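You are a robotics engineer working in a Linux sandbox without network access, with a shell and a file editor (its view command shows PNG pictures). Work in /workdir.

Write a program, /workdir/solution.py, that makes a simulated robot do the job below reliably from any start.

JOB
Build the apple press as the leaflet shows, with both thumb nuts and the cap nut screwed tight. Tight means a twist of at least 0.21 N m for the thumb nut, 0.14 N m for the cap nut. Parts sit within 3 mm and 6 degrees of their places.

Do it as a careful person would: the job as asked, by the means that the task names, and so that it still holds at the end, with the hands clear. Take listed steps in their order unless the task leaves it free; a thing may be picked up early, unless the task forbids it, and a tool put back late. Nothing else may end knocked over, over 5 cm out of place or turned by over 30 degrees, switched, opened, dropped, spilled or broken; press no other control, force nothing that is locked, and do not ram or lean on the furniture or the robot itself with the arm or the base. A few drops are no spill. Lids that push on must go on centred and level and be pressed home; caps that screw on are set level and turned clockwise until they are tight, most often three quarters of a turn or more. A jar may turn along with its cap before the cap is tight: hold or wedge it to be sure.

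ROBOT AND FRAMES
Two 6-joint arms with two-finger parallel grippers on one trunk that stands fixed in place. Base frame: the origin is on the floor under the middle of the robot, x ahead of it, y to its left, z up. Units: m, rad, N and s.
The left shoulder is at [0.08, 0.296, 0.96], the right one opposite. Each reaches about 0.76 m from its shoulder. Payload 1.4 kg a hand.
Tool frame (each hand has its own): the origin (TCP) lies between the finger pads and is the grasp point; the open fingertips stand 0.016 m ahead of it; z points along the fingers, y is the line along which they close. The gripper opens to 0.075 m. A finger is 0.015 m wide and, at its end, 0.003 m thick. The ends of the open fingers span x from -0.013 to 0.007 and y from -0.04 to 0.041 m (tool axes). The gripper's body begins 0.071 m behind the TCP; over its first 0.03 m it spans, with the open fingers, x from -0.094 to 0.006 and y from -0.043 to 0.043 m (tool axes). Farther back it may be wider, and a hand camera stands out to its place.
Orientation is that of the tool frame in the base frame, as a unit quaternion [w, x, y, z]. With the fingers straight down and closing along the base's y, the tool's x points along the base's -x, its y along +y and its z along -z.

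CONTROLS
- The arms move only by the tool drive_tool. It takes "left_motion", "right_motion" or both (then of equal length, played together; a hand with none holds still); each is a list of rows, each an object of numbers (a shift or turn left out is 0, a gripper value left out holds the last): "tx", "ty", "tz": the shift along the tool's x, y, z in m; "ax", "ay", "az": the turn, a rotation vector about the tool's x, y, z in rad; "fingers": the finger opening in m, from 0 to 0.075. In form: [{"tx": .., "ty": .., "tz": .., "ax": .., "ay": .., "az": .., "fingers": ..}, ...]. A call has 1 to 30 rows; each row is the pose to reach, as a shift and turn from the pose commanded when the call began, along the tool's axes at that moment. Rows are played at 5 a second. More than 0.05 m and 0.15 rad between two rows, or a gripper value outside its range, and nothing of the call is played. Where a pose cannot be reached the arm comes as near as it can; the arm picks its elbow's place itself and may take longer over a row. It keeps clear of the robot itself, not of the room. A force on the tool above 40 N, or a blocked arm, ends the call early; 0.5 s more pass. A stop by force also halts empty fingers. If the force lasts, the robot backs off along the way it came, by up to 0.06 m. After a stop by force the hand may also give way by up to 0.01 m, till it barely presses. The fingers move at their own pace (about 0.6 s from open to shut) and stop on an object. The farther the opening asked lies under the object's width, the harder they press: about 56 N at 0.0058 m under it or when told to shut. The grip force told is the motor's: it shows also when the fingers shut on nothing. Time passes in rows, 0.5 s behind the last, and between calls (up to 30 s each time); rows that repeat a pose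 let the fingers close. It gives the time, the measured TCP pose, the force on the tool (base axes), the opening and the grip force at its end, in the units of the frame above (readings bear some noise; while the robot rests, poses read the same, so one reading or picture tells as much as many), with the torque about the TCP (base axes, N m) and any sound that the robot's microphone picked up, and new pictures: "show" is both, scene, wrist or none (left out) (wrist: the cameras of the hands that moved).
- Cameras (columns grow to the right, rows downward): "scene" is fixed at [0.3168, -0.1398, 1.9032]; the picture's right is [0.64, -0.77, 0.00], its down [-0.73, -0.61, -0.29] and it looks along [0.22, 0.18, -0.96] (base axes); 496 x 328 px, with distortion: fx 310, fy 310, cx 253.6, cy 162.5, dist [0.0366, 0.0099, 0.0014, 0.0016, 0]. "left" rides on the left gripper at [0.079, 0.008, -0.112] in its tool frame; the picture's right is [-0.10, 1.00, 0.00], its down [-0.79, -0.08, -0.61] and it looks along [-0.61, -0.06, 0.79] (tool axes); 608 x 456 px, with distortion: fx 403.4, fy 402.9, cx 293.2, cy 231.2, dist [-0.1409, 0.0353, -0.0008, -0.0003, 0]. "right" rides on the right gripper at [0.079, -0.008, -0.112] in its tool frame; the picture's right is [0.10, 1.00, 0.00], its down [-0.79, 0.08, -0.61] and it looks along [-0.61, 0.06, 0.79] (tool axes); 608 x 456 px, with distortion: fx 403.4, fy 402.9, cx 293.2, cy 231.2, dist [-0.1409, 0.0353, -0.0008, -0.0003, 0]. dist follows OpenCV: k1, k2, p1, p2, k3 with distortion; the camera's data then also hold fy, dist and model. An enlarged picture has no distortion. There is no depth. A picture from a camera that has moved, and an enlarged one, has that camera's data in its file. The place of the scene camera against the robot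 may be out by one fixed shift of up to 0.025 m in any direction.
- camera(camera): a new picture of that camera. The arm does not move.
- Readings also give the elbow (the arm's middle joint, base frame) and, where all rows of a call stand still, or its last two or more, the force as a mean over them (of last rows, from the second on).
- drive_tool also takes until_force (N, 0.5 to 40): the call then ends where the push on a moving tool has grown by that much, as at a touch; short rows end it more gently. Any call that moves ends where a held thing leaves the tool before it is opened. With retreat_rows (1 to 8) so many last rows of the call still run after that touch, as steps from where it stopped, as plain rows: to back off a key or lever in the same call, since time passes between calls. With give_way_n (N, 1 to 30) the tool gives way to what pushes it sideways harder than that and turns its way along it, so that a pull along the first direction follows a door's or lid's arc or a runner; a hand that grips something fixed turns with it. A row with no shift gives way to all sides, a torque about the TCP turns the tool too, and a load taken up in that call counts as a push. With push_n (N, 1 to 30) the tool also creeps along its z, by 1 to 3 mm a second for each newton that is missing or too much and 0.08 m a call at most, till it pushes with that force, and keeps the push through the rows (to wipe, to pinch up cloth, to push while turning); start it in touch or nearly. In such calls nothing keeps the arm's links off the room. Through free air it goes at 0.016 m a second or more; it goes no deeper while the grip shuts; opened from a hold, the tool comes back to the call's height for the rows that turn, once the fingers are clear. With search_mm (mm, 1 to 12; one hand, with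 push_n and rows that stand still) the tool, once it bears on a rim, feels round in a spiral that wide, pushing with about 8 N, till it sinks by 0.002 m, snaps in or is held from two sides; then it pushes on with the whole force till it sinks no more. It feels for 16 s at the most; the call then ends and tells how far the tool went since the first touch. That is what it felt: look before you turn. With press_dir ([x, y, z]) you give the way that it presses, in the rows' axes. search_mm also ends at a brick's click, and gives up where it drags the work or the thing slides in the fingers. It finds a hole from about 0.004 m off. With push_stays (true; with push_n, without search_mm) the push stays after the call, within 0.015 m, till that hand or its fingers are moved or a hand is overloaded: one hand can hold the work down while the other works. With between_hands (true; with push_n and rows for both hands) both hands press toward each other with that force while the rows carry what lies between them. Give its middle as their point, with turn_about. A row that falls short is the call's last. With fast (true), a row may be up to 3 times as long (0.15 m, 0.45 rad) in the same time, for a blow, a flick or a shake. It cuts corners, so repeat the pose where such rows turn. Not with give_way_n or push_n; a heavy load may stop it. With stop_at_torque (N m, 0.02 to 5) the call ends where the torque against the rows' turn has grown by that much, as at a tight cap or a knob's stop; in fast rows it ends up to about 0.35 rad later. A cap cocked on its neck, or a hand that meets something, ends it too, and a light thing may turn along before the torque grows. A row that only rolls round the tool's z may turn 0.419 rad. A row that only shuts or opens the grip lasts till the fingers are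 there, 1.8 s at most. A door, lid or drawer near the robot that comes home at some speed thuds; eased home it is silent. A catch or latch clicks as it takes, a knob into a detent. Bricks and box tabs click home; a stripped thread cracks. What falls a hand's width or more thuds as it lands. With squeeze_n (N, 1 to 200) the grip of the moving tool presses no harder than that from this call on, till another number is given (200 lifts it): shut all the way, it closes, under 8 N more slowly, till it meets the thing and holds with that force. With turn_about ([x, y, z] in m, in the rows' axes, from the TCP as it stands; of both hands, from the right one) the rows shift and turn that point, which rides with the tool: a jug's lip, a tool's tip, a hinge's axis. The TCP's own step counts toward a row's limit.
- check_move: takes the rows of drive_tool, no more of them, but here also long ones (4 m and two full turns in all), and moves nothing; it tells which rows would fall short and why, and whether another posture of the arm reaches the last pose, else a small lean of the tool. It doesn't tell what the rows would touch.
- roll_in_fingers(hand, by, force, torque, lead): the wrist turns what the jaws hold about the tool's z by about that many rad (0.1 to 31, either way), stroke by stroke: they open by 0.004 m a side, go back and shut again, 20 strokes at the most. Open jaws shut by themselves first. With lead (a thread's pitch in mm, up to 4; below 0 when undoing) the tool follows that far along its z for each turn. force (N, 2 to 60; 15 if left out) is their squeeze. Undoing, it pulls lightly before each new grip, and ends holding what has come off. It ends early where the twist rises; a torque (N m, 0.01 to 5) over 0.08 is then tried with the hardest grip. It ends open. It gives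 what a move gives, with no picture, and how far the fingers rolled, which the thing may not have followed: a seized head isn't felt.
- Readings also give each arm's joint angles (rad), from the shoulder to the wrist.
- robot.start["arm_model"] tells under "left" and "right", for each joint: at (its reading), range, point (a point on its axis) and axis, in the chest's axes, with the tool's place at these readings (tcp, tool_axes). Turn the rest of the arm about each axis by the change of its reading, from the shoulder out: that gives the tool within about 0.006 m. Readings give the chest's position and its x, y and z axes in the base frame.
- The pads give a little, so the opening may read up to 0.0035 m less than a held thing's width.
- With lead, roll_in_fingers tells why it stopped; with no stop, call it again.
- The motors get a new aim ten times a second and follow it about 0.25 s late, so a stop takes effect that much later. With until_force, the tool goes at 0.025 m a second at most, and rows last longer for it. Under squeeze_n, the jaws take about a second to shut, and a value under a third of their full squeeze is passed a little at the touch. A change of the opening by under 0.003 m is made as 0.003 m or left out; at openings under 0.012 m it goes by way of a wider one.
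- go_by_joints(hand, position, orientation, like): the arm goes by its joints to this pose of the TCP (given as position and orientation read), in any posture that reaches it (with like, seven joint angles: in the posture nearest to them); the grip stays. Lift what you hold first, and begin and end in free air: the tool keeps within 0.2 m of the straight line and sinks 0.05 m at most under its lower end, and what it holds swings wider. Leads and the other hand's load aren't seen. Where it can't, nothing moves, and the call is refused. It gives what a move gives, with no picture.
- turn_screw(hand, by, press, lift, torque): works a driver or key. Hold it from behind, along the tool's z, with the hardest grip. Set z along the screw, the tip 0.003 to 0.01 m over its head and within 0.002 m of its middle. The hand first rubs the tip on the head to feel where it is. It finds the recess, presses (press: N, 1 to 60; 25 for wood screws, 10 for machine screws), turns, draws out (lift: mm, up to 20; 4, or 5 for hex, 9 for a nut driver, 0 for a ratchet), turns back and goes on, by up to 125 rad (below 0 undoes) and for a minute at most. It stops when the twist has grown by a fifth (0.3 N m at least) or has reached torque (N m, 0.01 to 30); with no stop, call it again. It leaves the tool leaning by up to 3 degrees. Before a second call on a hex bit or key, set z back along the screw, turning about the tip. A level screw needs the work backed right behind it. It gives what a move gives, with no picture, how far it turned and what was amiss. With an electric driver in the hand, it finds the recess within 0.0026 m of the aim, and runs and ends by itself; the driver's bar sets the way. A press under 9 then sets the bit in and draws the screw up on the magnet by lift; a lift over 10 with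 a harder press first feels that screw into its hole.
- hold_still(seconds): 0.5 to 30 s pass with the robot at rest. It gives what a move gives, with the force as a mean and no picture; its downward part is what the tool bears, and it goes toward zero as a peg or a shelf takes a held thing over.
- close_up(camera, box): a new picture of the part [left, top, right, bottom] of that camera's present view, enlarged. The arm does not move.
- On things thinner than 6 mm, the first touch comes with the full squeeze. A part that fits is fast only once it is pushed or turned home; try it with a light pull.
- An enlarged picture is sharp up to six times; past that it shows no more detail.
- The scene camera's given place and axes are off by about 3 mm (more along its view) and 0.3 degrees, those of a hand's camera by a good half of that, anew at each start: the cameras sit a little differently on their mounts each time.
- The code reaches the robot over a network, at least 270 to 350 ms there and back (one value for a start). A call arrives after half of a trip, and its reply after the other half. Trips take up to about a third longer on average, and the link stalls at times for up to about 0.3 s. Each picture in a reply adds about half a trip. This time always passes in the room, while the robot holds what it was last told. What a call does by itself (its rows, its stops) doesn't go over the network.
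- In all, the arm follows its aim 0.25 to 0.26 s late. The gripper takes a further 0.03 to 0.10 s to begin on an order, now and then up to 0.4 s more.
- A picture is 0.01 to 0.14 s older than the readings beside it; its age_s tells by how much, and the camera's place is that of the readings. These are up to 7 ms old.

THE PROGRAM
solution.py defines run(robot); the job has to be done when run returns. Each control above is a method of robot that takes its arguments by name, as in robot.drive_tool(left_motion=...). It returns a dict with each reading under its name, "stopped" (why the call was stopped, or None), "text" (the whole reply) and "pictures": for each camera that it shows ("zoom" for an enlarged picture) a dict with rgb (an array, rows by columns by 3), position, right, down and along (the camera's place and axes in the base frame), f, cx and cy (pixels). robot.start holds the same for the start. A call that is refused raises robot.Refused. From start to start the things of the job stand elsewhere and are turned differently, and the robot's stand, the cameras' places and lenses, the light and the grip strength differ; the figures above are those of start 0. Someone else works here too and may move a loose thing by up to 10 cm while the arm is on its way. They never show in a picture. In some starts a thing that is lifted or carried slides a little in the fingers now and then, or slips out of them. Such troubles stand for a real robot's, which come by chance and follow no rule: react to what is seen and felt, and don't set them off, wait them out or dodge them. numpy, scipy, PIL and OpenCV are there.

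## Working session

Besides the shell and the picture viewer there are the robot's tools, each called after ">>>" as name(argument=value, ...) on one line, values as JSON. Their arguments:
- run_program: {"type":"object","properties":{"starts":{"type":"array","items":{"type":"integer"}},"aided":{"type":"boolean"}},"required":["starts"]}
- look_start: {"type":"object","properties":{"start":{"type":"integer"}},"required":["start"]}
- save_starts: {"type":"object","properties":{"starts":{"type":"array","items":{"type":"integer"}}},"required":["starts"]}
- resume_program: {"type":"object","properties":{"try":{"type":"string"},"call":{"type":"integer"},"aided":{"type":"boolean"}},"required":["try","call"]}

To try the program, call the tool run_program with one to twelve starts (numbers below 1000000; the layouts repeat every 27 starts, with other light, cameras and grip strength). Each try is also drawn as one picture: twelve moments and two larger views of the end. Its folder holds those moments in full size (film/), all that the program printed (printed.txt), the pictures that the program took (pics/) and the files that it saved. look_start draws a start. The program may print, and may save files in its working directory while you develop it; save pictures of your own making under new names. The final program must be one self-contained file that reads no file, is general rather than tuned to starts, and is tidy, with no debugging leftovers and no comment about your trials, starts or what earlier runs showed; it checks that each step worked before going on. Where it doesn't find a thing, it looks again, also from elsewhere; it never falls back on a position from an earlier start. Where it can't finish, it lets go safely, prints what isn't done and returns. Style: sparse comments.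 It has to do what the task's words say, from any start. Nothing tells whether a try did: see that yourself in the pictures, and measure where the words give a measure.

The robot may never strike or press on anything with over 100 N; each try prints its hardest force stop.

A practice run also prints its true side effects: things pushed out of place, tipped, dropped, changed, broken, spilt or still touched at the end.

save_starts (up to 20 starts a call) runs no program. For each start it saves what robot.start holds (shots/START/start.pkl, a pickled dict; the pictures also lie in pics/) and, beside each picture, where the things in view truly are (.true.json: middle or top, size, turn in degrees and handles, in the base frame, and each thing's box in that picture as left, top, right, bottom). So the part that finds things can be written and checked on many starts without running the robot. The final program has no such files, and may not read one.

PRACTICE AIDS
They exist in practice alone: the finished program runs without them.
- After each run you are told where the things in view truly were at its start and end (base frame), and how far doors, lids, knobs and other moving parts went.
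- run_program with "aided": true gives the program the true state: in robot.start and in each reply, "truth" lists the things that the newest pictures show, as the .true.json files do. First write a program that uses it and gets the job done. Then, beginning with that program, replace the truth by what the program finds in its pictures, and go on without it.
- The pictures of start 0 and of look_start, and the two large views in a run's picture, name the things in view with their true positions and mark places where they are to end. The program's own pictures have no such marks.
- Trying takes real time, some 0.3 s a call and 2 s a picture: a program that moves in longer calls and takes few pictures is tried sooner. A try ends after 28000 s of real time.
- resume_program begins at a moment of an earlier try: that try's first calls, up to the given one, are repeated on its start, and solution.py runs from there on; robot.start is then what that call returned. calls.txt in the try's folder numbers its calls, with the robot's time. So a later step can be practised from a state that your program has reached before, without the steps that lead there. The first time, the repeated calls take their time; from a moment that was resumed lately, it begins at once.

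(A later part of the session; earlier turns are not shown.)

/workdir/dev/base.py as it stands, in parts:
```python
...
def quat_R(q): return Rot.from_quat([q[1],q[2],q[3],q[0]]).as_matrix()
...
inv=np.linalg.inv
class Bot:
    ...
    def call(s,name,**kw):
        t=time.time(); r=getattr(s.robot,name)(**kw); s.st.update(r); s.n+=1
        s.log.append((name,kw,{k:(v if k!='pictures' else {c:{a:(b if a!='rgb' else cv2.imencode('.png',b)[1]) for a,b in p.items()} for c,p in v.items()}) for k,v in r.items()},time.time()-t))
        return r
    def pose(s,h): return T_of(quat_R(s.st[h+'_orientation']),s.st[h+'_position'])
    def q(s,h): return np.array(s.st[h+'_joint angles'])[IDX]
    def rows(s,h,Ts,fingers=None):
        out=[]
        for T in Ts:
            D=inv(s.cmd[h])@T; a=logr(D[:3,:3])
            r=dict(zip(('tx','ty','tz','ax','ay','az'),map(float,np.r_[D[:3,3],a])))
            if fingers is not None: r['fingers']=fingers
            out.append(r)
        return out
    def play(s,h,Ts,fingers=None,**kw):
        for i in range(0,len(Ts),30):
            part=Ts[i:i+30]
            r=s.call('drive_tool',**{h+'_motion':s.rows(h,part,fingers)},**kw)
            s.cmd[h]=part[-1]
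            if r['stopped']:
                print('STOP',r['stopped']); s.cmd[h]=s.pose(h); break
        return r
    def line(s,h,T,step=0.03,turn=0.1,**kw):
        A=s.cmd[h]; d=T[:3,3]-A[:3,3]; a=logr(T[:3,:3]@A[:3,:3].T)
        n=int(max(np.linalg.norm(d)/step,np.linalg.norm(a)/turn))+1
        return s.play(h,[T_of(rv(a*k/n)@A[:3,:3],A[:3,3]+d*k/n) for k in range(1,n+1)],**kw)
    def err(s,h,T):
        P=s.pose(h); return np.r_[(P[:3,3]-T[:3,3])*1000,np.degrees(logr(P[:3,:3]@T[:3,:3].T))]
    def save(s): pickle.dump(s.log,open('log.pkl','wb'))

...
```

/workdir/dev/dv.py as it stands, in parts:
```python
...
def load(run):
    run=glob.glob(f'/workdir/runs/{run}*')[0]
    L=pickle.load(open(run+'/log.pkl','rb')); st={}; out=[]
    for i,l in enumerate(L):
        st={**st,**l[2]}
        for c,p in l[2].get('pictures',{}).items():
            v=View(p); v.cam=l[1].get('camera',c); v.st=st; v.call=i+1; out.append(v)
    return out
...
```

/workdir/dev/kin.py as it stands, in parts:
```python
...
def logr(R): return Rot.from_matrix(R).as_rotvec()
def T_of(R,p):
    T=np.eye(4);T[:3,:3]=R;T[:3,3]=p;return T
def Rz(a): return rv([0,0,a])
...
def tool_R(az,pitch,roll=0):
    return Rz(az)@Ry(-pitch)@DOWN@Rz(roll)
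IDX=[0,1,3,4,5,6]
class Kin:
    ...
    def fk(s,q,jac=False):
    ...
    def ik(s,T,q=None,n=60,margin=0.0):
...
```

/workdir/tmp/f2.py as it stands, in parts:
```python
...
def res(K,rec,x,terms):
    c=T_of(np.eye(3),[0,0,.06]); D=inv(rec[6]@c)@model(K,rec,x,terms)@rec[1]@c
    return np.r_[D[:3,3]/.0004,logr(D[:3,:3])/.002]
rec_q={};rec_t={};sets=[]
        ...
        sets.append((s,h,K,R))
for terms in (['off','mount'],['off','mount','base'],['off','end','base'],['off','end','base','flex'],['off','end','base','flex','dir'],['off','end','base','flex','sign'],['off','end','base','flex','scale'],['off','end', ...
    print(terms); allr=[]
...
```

View /workdir/tmp/s.png

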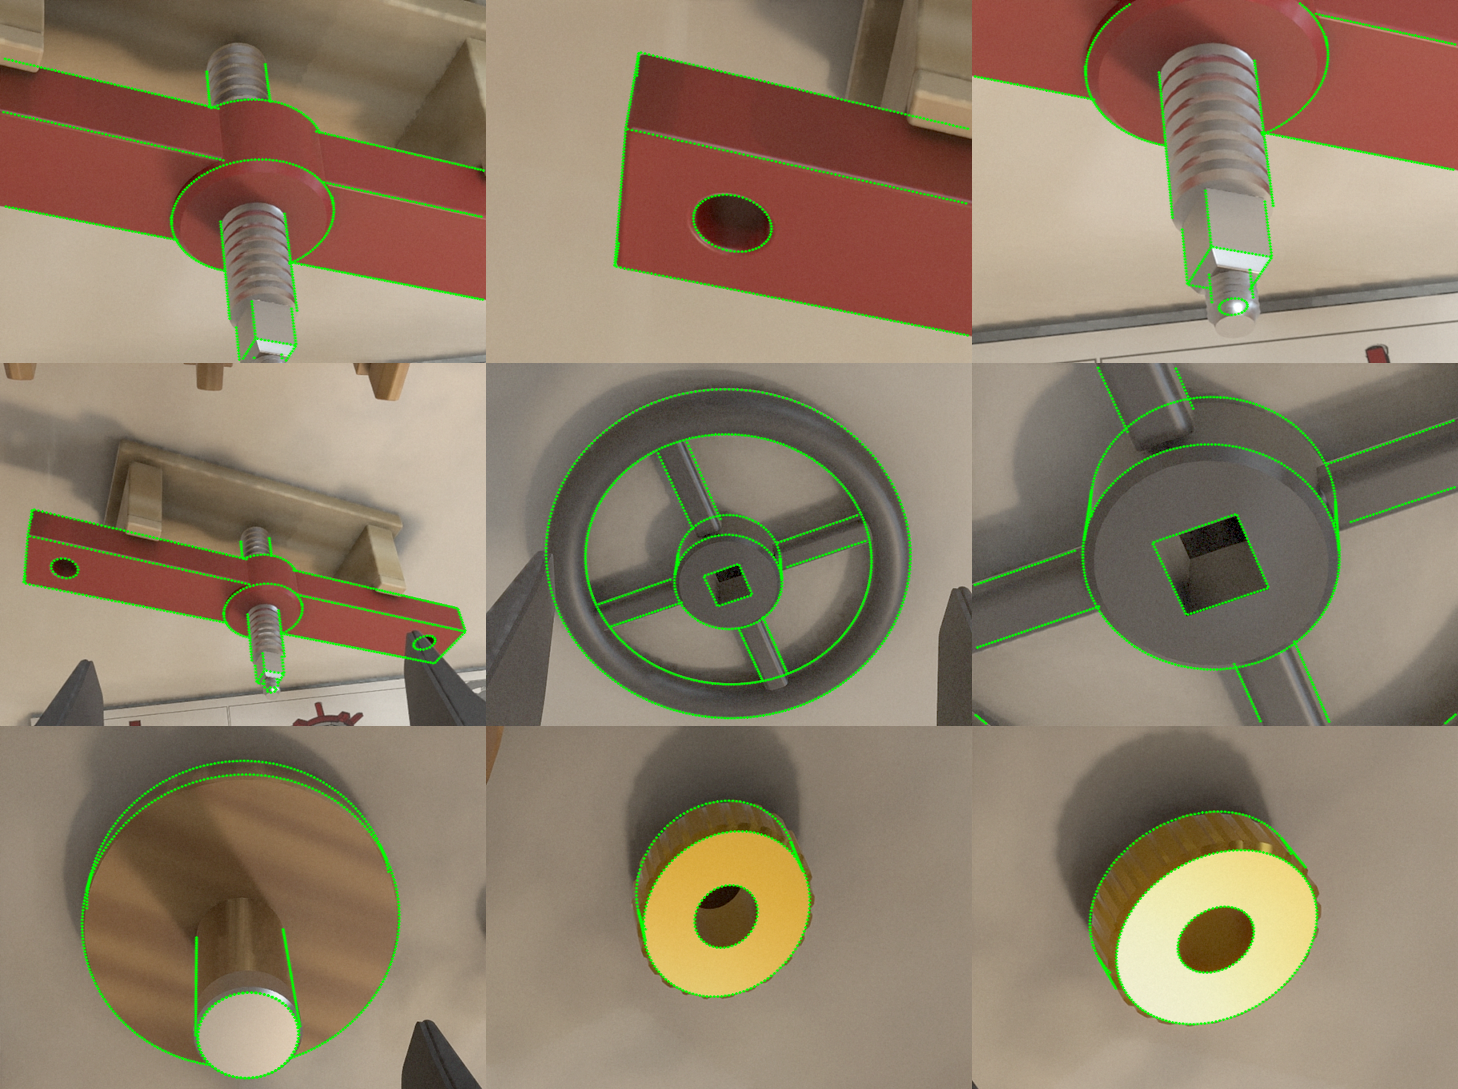

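```bash
cd /workdir && cat > tmp/p2.py <<'EOF'
def run(robot):
    b=Bot(robot); h='right'
    tr={t['name']:t for t in robot.start['truth']}
    s=tr['press stand']; yaw=np.radians(s['yaw']); c=np.array(s['centre']); ey=Rz(yaw)@[0,1,0]; c=c+0.0122*ey
    az=yaw+np.pi/2; R=tool_R(az,np.radians(35)); p=c-0.103*ey; p[2]=0.78
    def go(T,**kw):
        r=b.line(h,T,**kw); print(np.round(b.err(h,T),1),r[h+'_contact_force'],r[h+'_grip_width'],r['stopped']); return r
    go(T_of(R,p+[-.03,0,.12]))
    go(T_of(R,p+[-.01,0,.05]),show='wrist')
    go(T_of(R,p),step=.01,show='wrist')
    b.play(h,[b.cmd[h]]*5,fingers=0,show='wrist')
    for k in range(1,9):
        go(T_of(R,p-ey*.015*k),step=.005)
    b.play(h,[b.cmd[h]]*2,show='both')
    P=b.pose(h); go(P)
    b.play(h,[b.cmd[h]]*5,fingers=0.06,show='wrist')
    go(T_of(R,P[:3,3]+[-.03,0,.1]),show='both')
    b.save()
EOF
cat dev/kin.py dev/base.py tmp/p2.py > solution.py; python - <<'EOF'
import json,numpy as np
for s in range(27):
    T={}
    for c in ('scene','left','right'):
        for t in json.load(open(f'/workdir/shots/{s}/pics/000_{c}.true.json'))['things']:
            T.setdefault(t['name'],set()).add((t['centre'][0],t['centre'][1],t['yaw']))
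    o=f'{s:2d}'
    for n in ('press stand','socket ring','basket hoop','press beam','pressing plate','hand wheel','thumb nut','cap nut'):
        o+=' '+n.split()[1][:3]+':'+';'.join(f'{x*1000:.0f},{y*1000:.0f}'+(f',{a:.0f}' if n in('press stand','press beam') else '') for x,y,a in T.get(n,[]))
    S=np.array(list(T.get('oak stave',[(0,0,0)])))
    print(o,'stv',len(S),np.round(S[:,:2].mean(0)*1000).astype(int),S[0,2])
EOF
```

```text
 0 sta:566,17,-90 rin:656,-206 hoo:729,-400 bea:665,283,-116 pla:449,-183 whe:438,-387 nut:533,-271;431,-91 nut: stv 8 [469 262] -102.0
 1 sta:640,-41,-93 rin:674,-285 hoo:693,-454 bea:648,222,-91 pla:455,-164 whe:440,-404 nut:539,-290;567,-234 nut: stv 8 [475 259] -71.0
 2 sta:617,-55,-94 rin:711,-261 hoo:706,-456 bea:673,234,-124 pla:438,-170 whe:445,-399 nut:608,-304;514,-266 nut: stv 8 [486 266] -91.0
 3 sta:612,12,-94 rin:707,-209 hoo:715,-399 bea:612,325,-92 pla:420,-140 whe:438,-340 nut:568,-198;553,-286 nut: stv 8 [462 271] -91.0
 4 sta:619,8,-82 rin:718,-226 hoo:720,-407 bea:681,298,-80 pla:451,-209 whe:444,-366 nut:598,-195;538,-219 nut: stv 8 [490 287] -102.0
 5 sta:555,-7,-94 rin:601,-227 hoo:549,-448 bea:647,295,-83 pla:357,-134 whe:385,-340 nut:490,-270;447,-214 nut: stv 8 [446 258] -99.0
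 6 sta:550,13,-82 rin:667,-218 hoo:648,-405 bea:723,257,-90 pla:370,-193 whe:390,-342 nut:514,-213;545,-266 nut: stv 8 [419 288] -105.0
 7 sta:603,-19,-90 rin:667,-221 hoo:689,-433 bea:672,259,-121 pla:420,-169 whe:442,-361 nut:555,-214;553,-287 nut: stv 8 [482 264] -91.0
 8 sta:655,-52,-77 rin:664,-299 hoo:684,-493 bea:696,256,-113 pla:409,-227 whe:438,-390 nut:450,-124;524,-251 nut: stv 8 [494 222] -77.0
 9 sta:609,35,-88 rin:658,-185 hoo:726,-355 bea:619,369,-87 pla:448,-150 whe:438,-290 nut:410,-60;542,-193 nut: stv 8 [465 281] -105.0
10 sta:615,6,-93 rin:663,-213 hoo:677,-395 bea:610,306,-114 pla:402,-148 whe:391,-338 nut:524,-193;482,-256 nut: stv 8 [403 289] -101.0
11 sta:616,41,-90 rin:696,-207 hoo:722,-388 bea:728,313,-101 pla:432,-128 whe:441,-321 nut:531,-212;554,-147 nut: stv 8 [444 289] -96.0
12 sta:586,3,-89 rin:660,-245 hoo:695,-395 bea:756,293,-70 pla:426,-191 whe:429,-343 nut:543,-291;536,-205 nut: stv 8 [503 266] -117.0
13 sta:655,-6,-101 rin:659,-233 hoo:665,-405 bea:640,304,-93 pla:440,-168 whe:449,-362 nut:534,-216;554,-278 nut: stv 8 [476 282] -82.0
14 sta:616,-36,-86 rin:670,-269 hoo:691,-441 bea:667,254,-122 pla:432,-202 whe:434,-407 nut:550,-267;549,-203 nut: stv 8 [499 217] -88.0
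15 sta:615,2,-81 rin:689,-231 hoo:656,-440 bea:666,289,-87 pla:375,-153 whe:378,-365 nut:461,-154;534,-192 nut: stv 8 [461 274] -117.0
16 sta:563,-41,-81 rin:655,-299 hoo:742,-474 bea:646,254,-93 pla:438,-250 whe:438,-393 nut:536,-238;528,-285 nut: stv 8 [496 270] -98.0
17 sta:590,-39,-97 rin:700,-277 hoo:711,-490 bea:715,213,-60 pla:411,-226 whe:457,-421 nut:557,-276;547,-211 nut: stv 8 [474 262] -96.0
18 sta:622,-55,-80 rin:710,-280 hoo:689,-468 bea:725,201,-64 pla:428,-219 whe:438,-392 nut:540,-338;575,-249 nut: stv 8 [494 266] -72.0
19 sta:562,-49,-88 rin:714,-275 hoo:733,-487 bea:753,134,-99 pla:419,-234 whe:438,-390 nut:574,-335;548,-210 nut: stv 8 [496 201] -79.0
20 sta:653,-43,-93 rin:680,-282 hoo:661,-478 bea:681,222,-107 pla:444,-165 whe:436,-394 nut:425,-279;544,-250 nut: stv 8 [502 230] -73.0
21 sta:618,1,-93 rin:673,-214 hoo:625,-430 bea:610,298,-118 pla:384,-241 whe:390,-378 nut:496,-193;507,-278 nut: stv 8 [373 277] -91.0
22 sta:616,31,-90 rin:670,-177 hoo:656,-352 bea:766,310,-82 pla:439,-143 whe:448,-290 nut:540,-220;534,-169 nut: stv 8 [475 304] -93.0
23 sta:593,-50,-91 rin:696,-266 hoo:646,-497 bea:754,123,-97 pla:448,-238 whe:431,-385 nut:543,-254;546,-323 nut: stv 8 [518 257] -116.0
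24 sta:650,-57,-96 rin:652,-288 hoo:685,-474 bea:657,256,-82 pla:432,-148 whe:454,-417 nut:504,-268;409,-264 nut: stv 8 [500 262] -85.0
25 sta:578,-12,-95 rin:687,-242 hoo:685,-431 bea:632,246,-78 pla:417,-214 whe:446,-361 nut:546,-289;532,-193 nut: stv 8 [434 291] -93.0
26 sta:592,-39,-83 rin:663,-278 hoo:721,-454 bea:748,234,-120 pla:432,-277 whe:445,-438 nut:527,-284;533,-211 nut: stv 8 [508 241] -115.0
```

>>> run_program(starts=[0], aided=true)

```text
start 0: the program ran to its end; ended at 30 s after 16 calls; force stops 0; side effects: none; picture: runs/010_start0/film.png
truly, at the start (base frame, m): press stand middle [0.566, 0.017, 0.846], turned -90.0 degrees; socket ring middle [0.656, -0.206, 0.75], turned -86.0 degrees; oak stave middle [0.45, 0.342, 0.805], turned -102.0 degrees; oak stave middle [0.518, 0.328, 0.805], turned -102.0 degrees; oak stave middle [0.44, 0.293, 0.805], turned -102.0 degrees; oak stave middle [0.508, 0.279, 0.805], turned -102.0 degrees; oak stave middle [0.498, 0.23, 0.805], turned -102.0 degrees; oak stave middle [0.43, 0.244, 0.805], turned -102.0 degrees; oak stave middle [0.42, 0.195, 0.805], turned -102.0 degrees; oak stave middle [0.488, 0.181, 0.805], turned -102.0 degrees; basket hoop middle [0.729, -0.4, 0.753], turned -85.0 degrees; pressing plate middle [0.449, -0.183, 0.774], turned -94.0 degrees; press beam middle [0.665, 0.283, 0.808], turned -116.0 degrees; hand wheel middle [0.438, -0.387, 0.747], turned -75.0 degrees; thumb nut middle [0.431, -0.091, 0.748], turned -86.0 degrees; thumb nut middle [0.533, -0.271, 0.748], turned -58.0 degrees
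truly, at the end (base frame, m): press stand middle [0.513, 0.014, 0.846], turned -91.0 degrees; socket ring middle [0.656, -0.206, 0.75], turned -86.0 degrees; oak stave middle [0.45, 0.342, 0.805], turned -102.0 degrees; oak stave middle [0.518, 0.328, 0.805], turned -102.0 degrees; oak stave middle [0.44, 0.293, 0.805], turned -102.0 degrees; oak stave middle [0.508, 0.279, 0.805], turned -102.0 degrees; oak stave middle [0.498, 0.23, 0.805], turned -102.0 degrees; oak stave middle [0.43, 0.244, 0.805], turned -102.0 degrees; oak stave middle [0.42, 0.195, 0.805], turned -102.0 degrees; oak stave middle [0.488, 0.181, 0.805], turned -102.0 degrees; basket hoop middle [0.729, -0.4, 0.753], turned -85.0 degrees; pressing plate middle [0.449, -0.183, 0.774], turned -94.0 degrees; press beam middle [0.665, 0.283, 0.808], turned -116.0 degrees; hand wheel middle [0.438, -0.387, 0.747], turned -75.0 degrees; thumb nut middle [0.431, -0.091, 0.748], turned -86.0 degrees; thumb nut middle [0.533, -0.271, 0.748], turned -58.0 degrees
[-8.5 -3.7  0.9 -0.1  1.6  1.3] [-5.7, -6.8, -1.2] 0.075 None
[-3.5  0.4 10.4  0.1  0.3 -0.4] [-0.1, 1.8, 2.2] 0.075 None
[ 1.5  2.9 13.6  0.6 -0.6 -0.4] [0.1, -0.2, 3.0] 0.075 None
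[15.   3.3 13.3  0.1 -2.6  1.7] [8.3, 5.1, 3.0] 0.027 None
[28.5  4.  13.3  0.4 -5.   1.6] [12.9, 4.9, -0.5] 0.027 None
[41.6  4.  12.6  0.7 -7.3  1.3] [16.3, 6.1, -0.4] 0.0271 None
[54.8  4.6 13.1  1.4 -9.6  0.9] [21.6, 8.1, -2.5] 0.0273 None
[ 60.2   4.5  12.9   2.1 -10.3  -0.2] [23.9, 6.9, -3.3] 0.0276 None
[ 62.1   4.8  13.    2.5 -10.4  -1. ] [23.0, 6.9, -2.8] 0.0279 None
[ 61.4   4.8  13.3   2.5 -10.4  -1.5] [22.6, 6.0, -4.8] 0.0279 None
[ 62.1   4.9  13.2   2.3 -10.4  -1.8] [23.5, 6.3, -4.4] 0.0278 None
[ 2.9 -1.9  1.  -0.5 -0.5  0.3] [2.7, 1.0, 0.0] 0.0274 None
[  8.4  -0.2 -11.5  -0.4  -1.6  -0.4] [1.2, -0.7, -2.8] 0.0604 None
```

```bash
cd /workdir && cat > tmp/p3.py <<'EOF'
def run(robot):
    b=Bot(robot); H=('left','right'); K=b.kin
    print(robot.start['pictures']['left']['position'],robot.start['pictures']['left']['right'])
    goal={'left':T_of(tool_R(-.4,np.radians(35)),[.50,.12,1.0]),'right':T_of(tool_R(.0,np.radians(20)),[.50,-.3,.87])}
    q0={}
    for h in H:
        b.line(h,goal[h]); q0[h]=K[h].ik(goal[h],b.q(h))[0]
    rec=[]
    def step(dq,n=1):
        kw={}
        for h in H:
            T=K[h].fk(q0[h]+dq); kw[h+'_motion']=b.rows(h,[T]*n); b.cmd[h]=T
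        r=b.call('drive_tool',**kw)
        o=[K[h].ik(b.pose(h),b.q(h))[0]-q0[h] for h in H]
        rec.append((r['time_s'],dq+np.zeros(6),[b.q(h)-q0[h] for h in H],o))
        print('%.1f'%r['time_s'],np.round(1000*(dq+np.zeros(6))[1]).astype(int),*[np.round(1000*(b.q(h)-q0[h])).astype(int) for h in H],r['left_contact_force'])
    step(-.03);step(-.05);step(-.05);step(-.05)
    for k in range(1,23): step(-.05+.004*k)
    step(.038);step(.038,10)
    step(0.);step(0.,10)
    for k in range(1,9): step(-.004*k)
    step(-.032)
    step(0.); step(.03); step(.03); step(.0); step(-.03); step(-.03)
    b.save()
EOF
cat dev/kin.py dev/base.py tmp/p3.py > solution.py
```

```text
(no output)
```

>>> run_program(starts=[0], aided=true)

```text
start 0: the program ran to its end; ended at 58 s after 47 calls; force stops 0; side effects: none; picture: runs/011_start0/film.png
truly, at the start (base frame, m): press stand middle [0.566, 0.017, 0.846], turned -90.0 degrees; socket ring middle [0.656, -0.206, 0.75], turned -86.0 degrees; oak stave middle [0.45, 0.342, 0.805], turned -102.0 degrees; oak stave middle [0.518, 0.328, 0.805], turned -102.0 degrees; oak stave middle [0.44, 0.293, 0.805], turned -102.0 degrees; oak stave middle [0.508, 0.279, 0.805], turned -102.0 degrees; oak stave middle [0.498, 0.23, 0.805], turned -102.0 degrees; oak stave middle [0.43, 0.244, 0.805], turned -102.0 degrees; oak stave middle [0.42, 0.195, 0.805], turned -102.0 degrees; oak stave middle [0.488, 0.181, 0.805], turned -102.0 degrees; basket hoop middle [0.729, -0.4, 0.753], turned -85.0 degrees; pressing plate middle [0.449, -0.183, 0.774], turned -94.0 degrees; press beam middle [0.665, 0.283, 0.808], turned -116.0 degrees; hand wheel middle [0.438, -0.387, 0.747], turned -75.0 degrees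; thumb nut middle [0.431, -0.091, 0.748], turned -86.0 degrees; thumb nut middle [0.533, -0.271, 0.748], turned -58.0 degrees
truly, at the end (base frame, m): press stand middle [0.566, 0.017, 0.846], turned -90.0 degrees; socket ring middle [0.656, -0.206, 0.75], turned -86.0 degrees; oak stave middle [0.45, 0.342, 0.805], turned -102.0 degrees; oak stave middle [0.518, 0.328, 0.805], turned -102.0 degrees; oak stave middle [0.44, 0.293, 0.805], turned -102.0 degrees; oak stave middle [0.508, 0.279, 0.805], turned -102.0 degrees; oak stave middle [0.498, 0.23, 0.805], turned -102.0 degrees; oak stave middle [0.43, 0.244, 0.805], turned -102.0 degrees; oak stave middle [0.42, 0.195, 0.805], turned -102.0 degrees; oak stave middle [0.488, 0.181, 0.805], turned -102.0 degrees; basket hoop middle [0.729, -0.4, 0.753], turned -85.0 degrees; pressing plate middle [0.449, -0.183, 0.774], turned -94.0 degrees; press beam middle [0.665, 0.283, 0.808], turned -116.0 degrees; hand wheel middle [0.438, -0.387, 0.747], turned -75.0 degrees; thumb nut middle [0.431, -0.091, 0.748], turned -86.0 degrees; thumb nut middle [0.533, -0.271, 0.748], turned -58.0 degrees
-22 [-29 -32 -23 -38 -29 -27] [-24 -26 -33 -34 -26 -30] [0.5, 0.8, -0.4]
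18.0 -18 [-24 -30 -23 -31 -24 -24] [-23 -25 -29 -34 -26 -28] [1.2, 1.1, 1.3]
19.0 -14 [-22 -30 -21 -31 -24 -22] [-17 -25 -22 -34 -21 -23] [0.2, 0.8, 1.4]
20.1 -10 [-17 -30 -16 -31 -17 -19] [-16 -25 -15 -32 -18 -19] [2.3, 1.1, 2.7]
21.1 -6 [-13 -25 -12 -19 -13 -12] [-12 -25 -15 -18 -16 -16] [-3.4, 2.2, -1.7]
22.2 -2 [-12 -23 -12 -15 -11 -10] [ -7 -25 -14 -16 -11 -12] [-1.1, 1.0, 1.9]
23.2 2 [ -5 -22  -7 -10  -4  -5] [ -5 -18 -10 -13  -7  -9] [1.6, 0.3, 2.5]
24.4 6 [ -3 -10  -5  -1  -4  -3] [  0 -16  -5  -9  -4  -5] [-2.7, 2.2, -0.1]
25.7 10 [  4 -10  -5   0   3   2] [  5 -14   9  -8   2   0] [-0.6, 0.5, 1.2]
26.7 14 [ 7 -8  5  2  8  6] [ 5 -9  9 -1  2  2] [-0.9, 1.0, 2.4]
27.9 18 [ 9 -4  7  0 10 14] [10 -5 13  3  3  7] [1.5, 1.1, 2.3]
29.0 22 [14 -3 16  2 13 14] [17  3 13  8 12 12] [0.8, 0.9, 2.9]
30.0 26 [20  3 18  7 20 21] [17  5 13 12 14 14] [-1.1, 1.6, 1.1]
31.0 30 [21  8 23 13 22 21] [23  7 18 13 19 19] [1.3, 0.8, 3.2]
32.1 34 [25 11 26 18 27 27] [30 10 23 17 26 24] [-1.2, 1.8, 1.4]
33.1 38 [30 15 26 25 30 28] [33 15 27 22 29 28] [-0.8, 1.8, 2.7]
34.2 38 [32 18 28 27 32 28] [33 15 28 22 31 30] [-1.3, 2.5, 0.8]
37.0 38 [32 18 28 28 32 28] [33 15 28 22 31 30] [-1.2, 1.8, 0.8]
38.1 0 [ 9 17 21 25 18 13] [ 7 14 25 19 17 17] [-2.9, -0.1, -4.2]
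40.9 0 [ 6 15 18 18 11  6] [ 3 14 21 13 10 10] [-1.0, 0.5, -4.2]
42.1 -4 [ 2 15 14 11  6  1] [ 0 14 16 10  3  9] [0.5, -1.4, -2.7]
43.1 -8 [ 0 15  9  9  6  1] [-2 12 16  3  3  5] [0.1, -0.8, -3.5]
44.2 -12 [-7 13  9  2 -1 -5] [-5 12  6  1  0  2] [0.4, -0.6, -2.7]
45.3 -16 [-12  10   2   0  -8 -10] [-9 12  0 -1 -4 -2] [-0.5, -1.3, -3.9]
46.4 -20 [-12   3  -2  -3 -10 -12] [-14  10 -10  -2  -7  -7] [-0.1, -0.8, -3.4]
47.9 -24 [-20   3 -14  -3 -18 -17] [-17   5 -10  -6 -14 -12] [-1.2, -0.3, -3.3]
49.1 -28 [-22  -6 -17 -14 -18 -22] [-23   3 -14  -9 -18 -16] [2.0, -1.8, -1.5]
50.2 -32 [-24  -8 -17 -15 -18 -22] [-26  -2 -15 -16 -21 -17] [1.3, -1.8, -1.8]
51.2 -32 [-26  -8 -17 -15 -18 -22] [-26  -2 -19 -16 -21 -19] [0.5, -0.8, -2.2]
52.4 0 [ -8  -6 -12 -17 -10  -6] [ -2   0  -8 -16  -9 -10] [3.8, -0.6, 3.6]
53.4 30 [21  6 11 13 15 18] [26  5 21  3 14 14] [0.6, 0.7, 2.5]
54.5 30 [23 10 16 18 22 25] [26 12 27 19 21 19] [-0.5, 0.4, 2.9]
55.5 0 [ 9  8 14 16 13 11] [10 12 20 19 14 14] [-0.1, -1.8, -0.7]
56.6 -30 [-26  -1  -9  -5 -13 -19] [-23  -2  -1 -13 -11 -12] [0.2, -0.5, -3.9]
57.6 -30 [-27  -6 -14 -12 -20 -24] [-23 -11  -5 -23 -16 -19] [-0.6, 0.1, -2.4]
```

```bash
cd /workdir && head -12 runs/011_start0/printed.txt; cat > tmp/a1.py <<'EOF'
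exec(open('/workdir/dev/dv.py').read())
L=pickle.load(open('runs/011_start0/log.pkl','rb'))
d=pickle.load(open('shots/0/start.pkl','rb'))
print(L[12][2]['text'])
goal={'left':T_of(tool_R(-.4,np.radians(35)),[.50,.12,1.0]),'right':T_of(tool_R(.0,np.radians(20)),[.50,-.3,.87])}
for h in ('left','right'):
    K=Kin(d['arm_model'][h],np.array(d['chest position'])); q0=K.ik(goal[h])[0]; print(h,q0)
    for i,l in enumerate(L[6:28]):
        r=l[2]; T=T_of(quat_R(r[h+'_orientation']),r[h+'_position']); qj=np.array(r[h+'_joint angles'])[IDX]; q=K.ik(T,qj)[0]
        print(np.round(1000*(q-q0-(-.05+.004*(i+1))),1),np.round(1000*(q-qj),1))
EOF
python tmp/a1.py
```

```text
[0.2314 0.2547 1.1089] [0.0991 0.9951 0.0092]
6.2 -30 [-24 -22  -2 -12 -15 -17] [-24 -18 -14  -8 -16 -17] [-1.2, -0.4, -2.3]
7.4 -50 [-45 -32 -24 -36 -32 -38] [-45 -26 -29 -32 -35 -37] [-0.3, -1.6, -3.0]
8.4 -50 [-45 -32 -24 -38 -38 -41] [-45 -26 -33 -34 -39 -40] [0.1, -1.6, -3.0]
9.4 -50 [-45 -32 -24 -38 -38 -41] [-45 -26 -33 -34 -39 -40] [-0.2, -1.2, -2.6]
10.5 -46 [-45 -32 -24 -40 -38 -41] [-45 -26 -35 -34 -39 -40] [0.1, 0.2, -2.1]
11.5 -42 [-43 -32 -24 -40 -38 -40] [-44 -26 -35 -34 -39 -40] [-1.1, -0.5, -2.8]
12.5 -38 [-41 -32 -24 -40 -38 -40] [-40 -26 -35 -34 -39 -38] [-0.9, 1.5, -2.1]
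13.6 -34 [-38 -32 -24 -40 -38 -40] [-40 -26 -35 -34 -37 -38] [2.4, 0.0, 0.8]
14.6 -30 [-38 -32 -24 -40 -38 -40] [-38 -26 -33 -34 -37 -38] [1.9, -0.2, 0.6]
15.6 -26 [-34 -32 -23 -38 -34 -34] [-33 -26 -33 -34 -35 -37] [-1.5, 2.6, -1.3]
16.9 -22 [-29 -32 -23 -38 -29 -27] [-24 -26 -33 -34 -26 -30] [0.5, 0.8, -0.4]
time_s: 16.9
left_position: [0.5134, 0.1258, 1.0262]
left_orientation: [0.336, 0.191, 0.92, -0.072]
left_contact_force: [0.5, 0.8, -0.4]
left_wrist_torque: [-0.04, -0.11, -0.05]
left_grip_width: 0.075
left_grasp_force: 0.0
left_joint angles: [0.358, 0.365, 0.0, 1.319, 0.754, 1.534, -0.038]
left_elbow: [0.1669, 0.2601, 1.2069]
right_position: [0.5199, -0.3081, 0.8925]
right_orientation: [0.219, -0.006, 0.976, 0.008]
right_contact_force: [3.1, -0.5, 0.7]
right_wrist_torque: [0.03, -0.1, 0.09]
right_grip_width: 0.075
right_grasp_force: 0.1
right_joint angles: [-0.024, 0.524, 0.0, 1.527, 0.649, 1.545, -0.03]
right_elbow: [0.212, -0.304, 1.1889]
left joints allow a turn about the tool's z of: [2.094, -2.094]
right joints allow a turn about the tool's z of: [2.094, -2.094]
chest position: [0.0, 0.0, 0.9602]
chest axes: [[1.0, 0.0, 0.0], [0.0, 1.0, 0.0], [0.0, 0.0, 1.0]]
left [ 0.3865  0.3967  1.3415  0.7925  1.5631 -0.0111]
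[ 1.  12.  27.1  1.1  6.7  5.7] [-0.4 -2.3  4.7 -4.4 -1.2  0.7]
[-0.3  8.5 21.9 -0.2  3.4  2. ] [ 0.2 -1.8  3.4 -1.7 -0.4 -0.1]
[-2.5  5.3 17.  -4.1 -0.  -2.5] [ 0.1 -1.   2.6 -1.6  0.1 -0.5]
[-4.2  1.7 11.7 -7.  -3.3 -6.6] [-0.7 -0.7  1.2 -0.5  0.9 -0.7]
[ -7.5  -2.4   8.6 -11.9  -6.8 -10. ] [ 0.  -0.7  2.2 -1.4  1.4 -0.1]
[ -7.8  -6.9   6.6 -15.3  -7.2  -7.2] [-0.3 -1.2  3.1 -2.8  0.9  0.8]
[ -7.3 -10.    2.2 -15.7  -8.   -5.3] [-0.8 -0.4  2.8  0.8 -0.9 -0.4]
[ -4.8 -13.7  -2.  -15.7  -4.8  -5.5] [ 0.8 -2.   2.5 -2.2  1.4  0.4]
[ -9.2 -16.8  -6.2 -18.1 -11.   -8.8] [-1.7 -1.1  0.3 -0.7 -0.9 -0.8]
[ -7.5 -19.5  -4.1 -20.9  -8.8  -9. ] [-1.   0.2  1.4  0.6 -1.7 -0. ]
[ -7.5 -18.2  -7.3 -11.2  -5.8  -5.8] [-1.   0.5 -1.7  2.3  1.3  0.1]
[ -9.1 -21.   -8.5 -14.9  -8.9  -7.4] [ 0.4 -0.3  1.1 -1.4  0.2  0.5]
[ -7.1 -24.   -8.9 -12.3  -7.   -6.7] [-0.6 -0.3 -0.4  0.2 -0.8  0.3]
[ -7.9 -16.8  -7.4  -9.8  -9.4  -9. ] [ 0.6 -1.1  3.2 -2.3  0.7 -0. ]
[ -6.2 -17.4 -16.   -8.   -8.2  -6.5] [-0.7  2.3 -1.5  2.5 -1.1  1.4]
[ -6.8 -22.2  -6.6 -14.9  -5.8  -8.3] [-0.3 -0.5  2.  -2.4  0.3 -0.4]
[ -9.  -20.6 -11.3 -16.1  -8.4  -4.4] [-0.5  1.1 -0.7  2.4 -0.3 -0.4]
[ -7.1 -26.1  -2.3 -22.9  -9.8  -6.9] [ 0.4 -1.4  3.3 -2.4 -0.6  1. ]
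[ -6.1 -21.1  -9.1 -17.1  -7.2  -4.6] [-0.6  1.5 -1.5  2.3 -1.1  0.3]
[ -8.9 -23.3  -2.3 -20.6  -9.   -7.1] [-0.4 -1.6  4.3 -3.1 -0.8  1.8]
[ -8.3 -21.4  -6.8 -16.3  -7.1  -7.3] [ 0.3  1.3  0.7  0.1  0.1 -0.3]
[ -6.5 -23.2  -9.3 -15.4  -7.  -10.6] [ 1.  -0.5  2.2 -1.9  1.1 -0.7]
right [-0.0001  0.5504  1.5595  0.6825  1.5707 -0.0001]
[ 2.  19.8 12.1 12.5  8.7  6.3] [ 0.9  0.2  0.6 -0.   1.4  0.2]
[-1.4 14.6  9.9  7.9  3.   3.3] [ 0.5 -0.9  2.4 -0.6 -0.3  1.1]
[-3.3 11.5  4.1  4.7 -0.6 -0.7] [-1.3 -0.   0.6  0.3  0.2 -0.9]
[-6.3  7.2  1.   0.1 -4.6 -5.8] [-0.4 -0.4  1.5 -0.3 -1.8 -1.9]
[-8.7  3.6 -3.1 -4.1 -7.9 -8.4] [-0.7  0.  -0.6 -0.6 -1.1 -0.5]
[ -7.5   0.5  -7.5  -6.4 -10.4 -11.6] [-0.5  0.9 -1.   1.2 -1.7 -0.7]
[ -3.1  -3.9 -10.5 -11.4  -7.   -8.9] [-1.2  0.5  0.   0.2 -3.2 -1. ]
[ -5.4  -7.1 -11.5 -13.4  -7.7 -10. ] [-0.5  0.3 -1.   2.1  0.  -0.1]
[ -4.  -12.4  -6.9 -20.6  -7.4  -9.5] [-1.  -0.9  0.6 -1.1 -0.6 -0.6]
[ -6.1 -16.   -3.6 -22.1  -7.6  -8.5] [-0.2 -0.6  0.9 -0.6  0.1  0.4]
[ -8.  -19.4  -6.6 -13.7 -10.6 -10.7] [-2.1  0.1  1.9 -2.2 -0.8 -0.8]
[ -5.4 -20.7 -14.4 -12.4  -8.   -9.5] [-0.5  2.7 -2.9  1.2  0.7  0.4]
[ -6.3 -20.8 -11.8 -14.7  -8.4  -9.2] [ 0.6 -0.4 -0.3 -0.2  0.4  1.7]
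[ -5.5 -23.2  -9.7 -16.3  -8.9 -11. ] [ 0.5 -0.8  0.8 -1.7  0.8 -0.1]
[ -5.4 -24.9   1.  -18.9  -9.1  -9.6] [-0.4 -0.4  1.5 -1.4 -1.3  0.3]
[ -8.9 -24.   -3.2 -17.3 -12.9 -13.1] [ 0.  -0.6  1.3 -2.8 -1.2 -1.2]
[ -7.4 -23.5  -6.8 -14.1 -12.8 -10.3] [ 0.5 -0.1 -2.3  0.4  1.9  0.6]
[ -4.7 -19.1  -9.6 -13.5  -8.9  -8.9] [ 0.2  0.4 -1.1  0.   0.8  1. ]
[ -8.8 -21.7 -12.8 -13.7 -12.7 -10.9] [ 0.2 -0.3 -0.3 -0.2 -0.9  1. ]
[ -7.  -24.8  -8.1 -19.  -11.4 -11.9] [-0.  -1.3  3.4 -2.4 -0.7 -1. ]
[ -4.6 -23.7 -10.  -17.8  -7.5  -8.5] [-0.6  0.8  0.6 -1.2  0.2  1.3]
[ -4.6 -21.7 -13.6 -13.7  -6.8  -9. ] [ 0.4  1.7 -3.1  1.9  1.9  0.9]
```

```bash
cd /workdir && cat > tmp/a1.py <<'EOF'
exec(open('/workdir/dev/dv.py').read())
L=pickle.load(open('runs/011_start0/log.pkl','rb'))
d=pickle.load(open('shots/0/start.pkl','rb'))
goal={'left':T_of(tool_R(-.4,np.radians(35)),[.50,.12,1.0]),'right':T_of(tool_R(.0,np.radians(20)),[.50,-.3,.87])}
def E(A,B): return np.r_[(A[:3,3]-B[:3,3])*1000,1000*logr(A[:3,:3]@B[:3,:3].T)]
for h in ('left','right'):
    K=Kin(d['arm_model'][h],np.array(d['chest position'])); q0=K.ik(goal[h])[0]; a=[];b=[];c=[]
    for i,l in enumerate(L[6:28]):
        r=l[2]; T=T_of(quat_R(r[h+'_orientation']),r[h+'_position']); qj=np.array(r[h+'_joint angles'])[IDX]
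        C=K.fk(q0-.05+.004*(i+1))
        a.append(E(T,C)); b.append(E(K.fk(qj),C)); c.append(E(T,K.fk(qj)))
    a,b,c=map(np.array,(a,b,c))
    print(h,'pose-cmd',a[10:].std(0),'fk-cmd',b[10:].std(0),'pose-fk',c.std(0),c.mean(0))
    print(np.round(a[10:,:3].T,1))
    print([ (L[i][2][h+'_position'],L[i][2][h+'_orientation']) for i in (4,5,6,28,29)])
print(d['arm_model']['left'])
EOF
python tmp/a1.py
cat > tmp/f3.py <<'EOF'
s=open('/workdir/tmp/f2.py').read()
s=s[:s.index('for terms in')]
exec(s)
for w in (0,.5,1):
  terms=['off','end','base','dir']; allr=[]
  for s,h,K,R in sets:
        for r in R: rec_q[id(r)]=w*K.ik(r[3],r[4])[0]+(1-w)*r[4]
        f=lambda x: np.r_[np.concatenate([res(K,r,x,terms) for r in R]),x]
        x=np.zeros(6*len(terms))
        for it in range(2):
            r0=f(x); J=np.array([(f(x+1e-3*e)-r0)/1e-3 for e in np.eye(len(x))]).T; x=x-np.linalg.lstsq(J,r0,rcond=None)[0]
        r=f(x)[:-len(x)].reshape(-1,6)*[.4,.4,.4,.115,.115,.115]; allr.append(r)
  print(w,'   rms',np.sqrt((np.vstack(allr)**2).mean(0)))
M=np.array([np.r_[(inv(r[3])@r[2])[:3,3]*1000,1000*logr((inv(r[3])@r[2])[:3,:3]@(inv(sets[0][3][0][3])@sets[0][3][0][2])[:3,:3].T)] for r in sets[0][3]])
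print(M.mean(0),M.std(0))
EOF
python tmp/f3.py
```

```text
left pose-cmd [0.7738 0.6401 1.1433 2.8734 3.9288 1.8147] fk-cmd [0.8701 0.6073 1.1449 2.6618 4.1996 1.653 ] pose-fk [0.1901 0.2582 0.3475 0.916  1.5688 0.7094] [-0.1166  0.1509 -0.2738  0.0139  0.3554  0.3108]
[[ 3.8  4.8  4.1  3.8  4.8  4.7  6.1  5.3  5.7  5.5  5.7  5.8]
 [ 1.6  1.5  1.1  1.3  0.   0.9  0.7 -0.1 -0.4  0.8  0.7 -0.1]
 [12.2 14.3 15.4 11.2 14.3 13.8 14.7 14.6 14.1 12.9 13.1 14.6]]
[([0.5167, 0.1319, 1.0275], [0.339, 0.191, 0.919, -0.07]), ([0.5168, 0.132, 1.0277], [0.339, 0.191, 0.919, -0.07]), ([0.5169, 0.1316, 1.0277], [0.34, 0.191, 0.918, -0.072]), ([0.4851, 0.1144, 0.9793], [0.262, 0.189, 0.945, -0.046]), ([0.4849, 0.1142, 0.979], [0.262, 0.189, 0.945, -0.046])]
right pose-cmd [1.2151 0.5229 0.9204 2.0219 3.5096 0.8837] fk-cmd [1.2383 0.5685 0.953  2.1047 3.7874 0.5739] pose-fk [0.2848 0.2887 0.2786 0.9786 1.0299 0.9884] [ 0.0361 -0.0767 -0.0562  0.1928 -0.1726 -0.1534]
[[ 6.9  9.1  9.   9.   6.5  7.5  7.9  8.3  9.7  9.9 10.2 10.3]
 [-2.4 -1.6 -1.8 -1.4 -1.2 -2.2 -1.4 -0.8 -1.9 -1.3 -0.7 -0.8]
 [10.9 13.6 12.9 13.2 10.8 11.5 12.  10.8 12.6 12.6 12.5 12.4]]
[([0.5199, -0.3163, 0.8928], [0.22, -0.001, 0.975, 0.009]), ([0.5201, -0.3163, 0.893], [0.22, -0.001, 0.975, 0.009]), ([0.5202, -0.3158, 0.8931], [0.22, -0.002, 0.975, 0.009]), ([0.4841, -0.2897, 0.8555], [0.142, 0.0, 0.99, -0.011]), ([0.4838, -0.2896, 0.855], [0.142, 0.0, 0.99, -0.011])]
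{'at': [0.18169, 0.09809, 0.0, 1.6544, 1.38352, 1.58005, 0.18047], 'range': [[-2.58309, 3.01942], [-1.53589, 2.05949], [0.0, 0.0], [0.03491, 3.05433], [-1.53589, 1.53589], [0.03491, 3.10669], [-2.05949, 2.05949]], 'point': [[0.06, 0.3, -0.0409], [0.0797, 0.2964, 0.0], [0.0797, 0.2964, 0.0], [0.1051, 0.2917, 0.2627], [0.3528, 0.2462, 0.2775], [0.392, 0.239, 0.2037], [0.3534, 0.2464, 0.1682]], 'axis': [[0.0, 0.0, -1.0], [0.1808, 0.9835, 0.0], [0.0, 0.0, 0.0], [0.1808, 0.9835, 0.0], [0.1808, 0.9835, 0.0], [0.9835, -0.1808, 0.0056], [-0.0071, -0.0081, 0.9999]], 'slides': [False, False, False, False, False, False, False], 'tcp': [0.3104, 0.2475, 0.0369], 'tool_axes': [[-1.0, 0.0012, -0.0071], [0.0012, 1.0, 0.0081], [0.0071, 0.0081, -0.9999]]}
0    rms [0.6356 0.6809 0.6963 0.1337 0.1064 0.1402]
0.5    rms [0.5259 0.5917 0.5941 0.1175 0.0941 0.1267]
1    rms [0.4627 0.5435 0.5533 0.1079 0.0889 0.1182]
[  78.6089    8.1171 -112.2948    0.8708    1.2268    1.3794] [0.5769 1.0431 0.7694 3.1534 1.9903 4.2471]
```

```bash
cd /workdir && cat > tmp/p3.py <<'EOF'
def run(robot):
    b=Bot(robot); H=('left','right'); K=b.kin
    goal={'left':T_of(tool_R(-.4,np.radians(35)),[.50,.12,1.0]),'right':T_of(tool_R(.0,np.radians(20)),[.50,-.3,.87])}
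    q0={}
    for h in H:
        b.line(h,goal[h]); q0[h]=K[h].ik(goal[h],b.q(h))[0]
    def step(dqs,show=True,tag=''):
        kw={}
        for h in H:
            Ts=[K[h].fk(q0[h]+dq) for dq in dqs]; kw[h+'_motion']=b.rows(h,Ts); b.cmd[h]=Ts[-1]
        r=b.call('drive_tool',**kw)
        if show: print(tag,*[np.round(1000*(b.q(h)-q0[h]-dqs[-1])).astype(int).tolist() for h in H],*[np.round(b.err(h,b.cmd[h])[:3],1).tolist() for h in H])
    for n in (1,4,10):
        for k in range(5):
            step([-.03,-.06,-.06],False)
            step(list(np.linspace(-.06,0,n+1)[1:])+[0]*3,tag=f'n{n}')
    for k in range(1,25): step([.001*k]*3,tag=f's{k}')
    b.save()
EOF
cat dev/kin.py dev/base.py tmp/p3.py > solution.py
```

```text
(no output)
```

>>> run_program(starts=[0], aided=true)

```text
start 0: the program crashed; ended at 8 s after 4 calls; force stops 0; side effects: none; picture: runs/012_start0/film.png
truly, at the start (base frame, m): press stand middle [0.566, 0.017, 0.846], turned -90.0 degrees; socket ring middle [0.656, -0.206, 0.75], turned -86.0 degrees; oak stave middle [0.45, 0.342, 0.805], turned -102.0 degrees; oak stave middle [0.518, 0.328, 0.805], turned -102.0 degrees; oak stave middle [0.44, 0.293, 0.805], turned -102.0 degrees; oak stave middle [0.508, 0.279, 0.805], turned -102.0 degrees; oak stave middle [0.498, 0.23, 0.805], turned -102.0 degrees; oak stave middle [0.43, 0.244, 0.805], turned -102.0 degrees; oak stave middle [0.42, 0.195, 0.805], turned -102.0 degrees; oak stave middle [0.488, 0.181, 0.805], turned -102.0 degrees; basket hoop middle [0.729, -0.4, 0.753], turned -85.0 degrees; pressing plate middle [0.449, -0.183, 0.774], turned -94.0 degrees; press beam middle [0.665, 0.283, 0.808], turned -116.0 degrees; hand wheel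 middle [0.438, -0.387, 0.747], turned -75.0 degrees; thumb nut middle [0.431, -0.091, 0.748], turned -86.0 degrees; thumb nut middle [0.533, -0.271, 0.748], turned -58.0 degrees
truly, at the end (base frame, m): press stand middle [0.566, 0.017, 0.846], turned -90.0 degrees; socket ring middle [0.656, -0.206, 0.75], turned -86.0 degrees; oak stave middle [0.45, 0.342, 0.805], turned -102.0 degrees; oak stave middle [0.518, 0.328, 0.805], turned -102.0 degrees; oak stave middle [0.44, 0.293, 0.805], turned -102.0 degrees; oak stave middle [0.508, 0.279, 0.805], turned -102.0 degrees; oak stave middle [0.498, 0.23, 0.805], turned -102.0 degrees; oak stave middle [0.43, 0.244, 0.805], turned -102.0 degrees; oak stave middle [0.42, 0.195, 0.805], turned -102.0 degrees; oak stave middle [0.488, 0.181, 0.805], turned -102.0 degrees; basket hoop middle [0.729, -0.4, 0.753], turned -85.0 degrees; pressing plate middle [0.449, -0.183, 0.774], turned -94.0 degrees; press beam middle [0.665, 0.283, 0.808], turned -116.0 degrees; hand wheel middle [0.438, -0.387, 0.747], turned -75.0 degrees; thumb nut middle [0.431, -0.091, 0.748], turned -86.0 degrees; thumb nut middle [0.533, -0.271, 0.748], turned -58.0 degrees
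Traceback (most recent call last):
  File "solution.py", line 111, in run
    step(list(np.linspace(-.06,0,n+1)[1:])+[0]*3,tag=f'n{n}')
    ~~~~^^^^^^^^^^^^^^^^^^^^^^^^^^^^^^^^^^^^^^^^^^^^^^^^^^^^^
  File "solution.py", line 106, in step
    r=b.call('drive_tool',**kw)
  File "solution.py", line 59, in call
    t=time.time(); r=getattr(s.robot,name)(**kw); s.st.update(r); s.n+=1
                     ~~~~~~~~~~~~~~~~~~~~~^^^^^^
Refused: row 1 steps farther than a row can; nothing moved
```

```bash
cd /workdir && sed -i 's/for n in (1,4,10)/for n in (2,5,14)/; s/step(\[-.03,-.06,-.06\],False)/step([-.02,-.04,-.06,-.06],False)/' tmp/p3.py && cat dev/kin.py dev/base.py tmp/p3.py > solution.py
```

```text
(no output)
```

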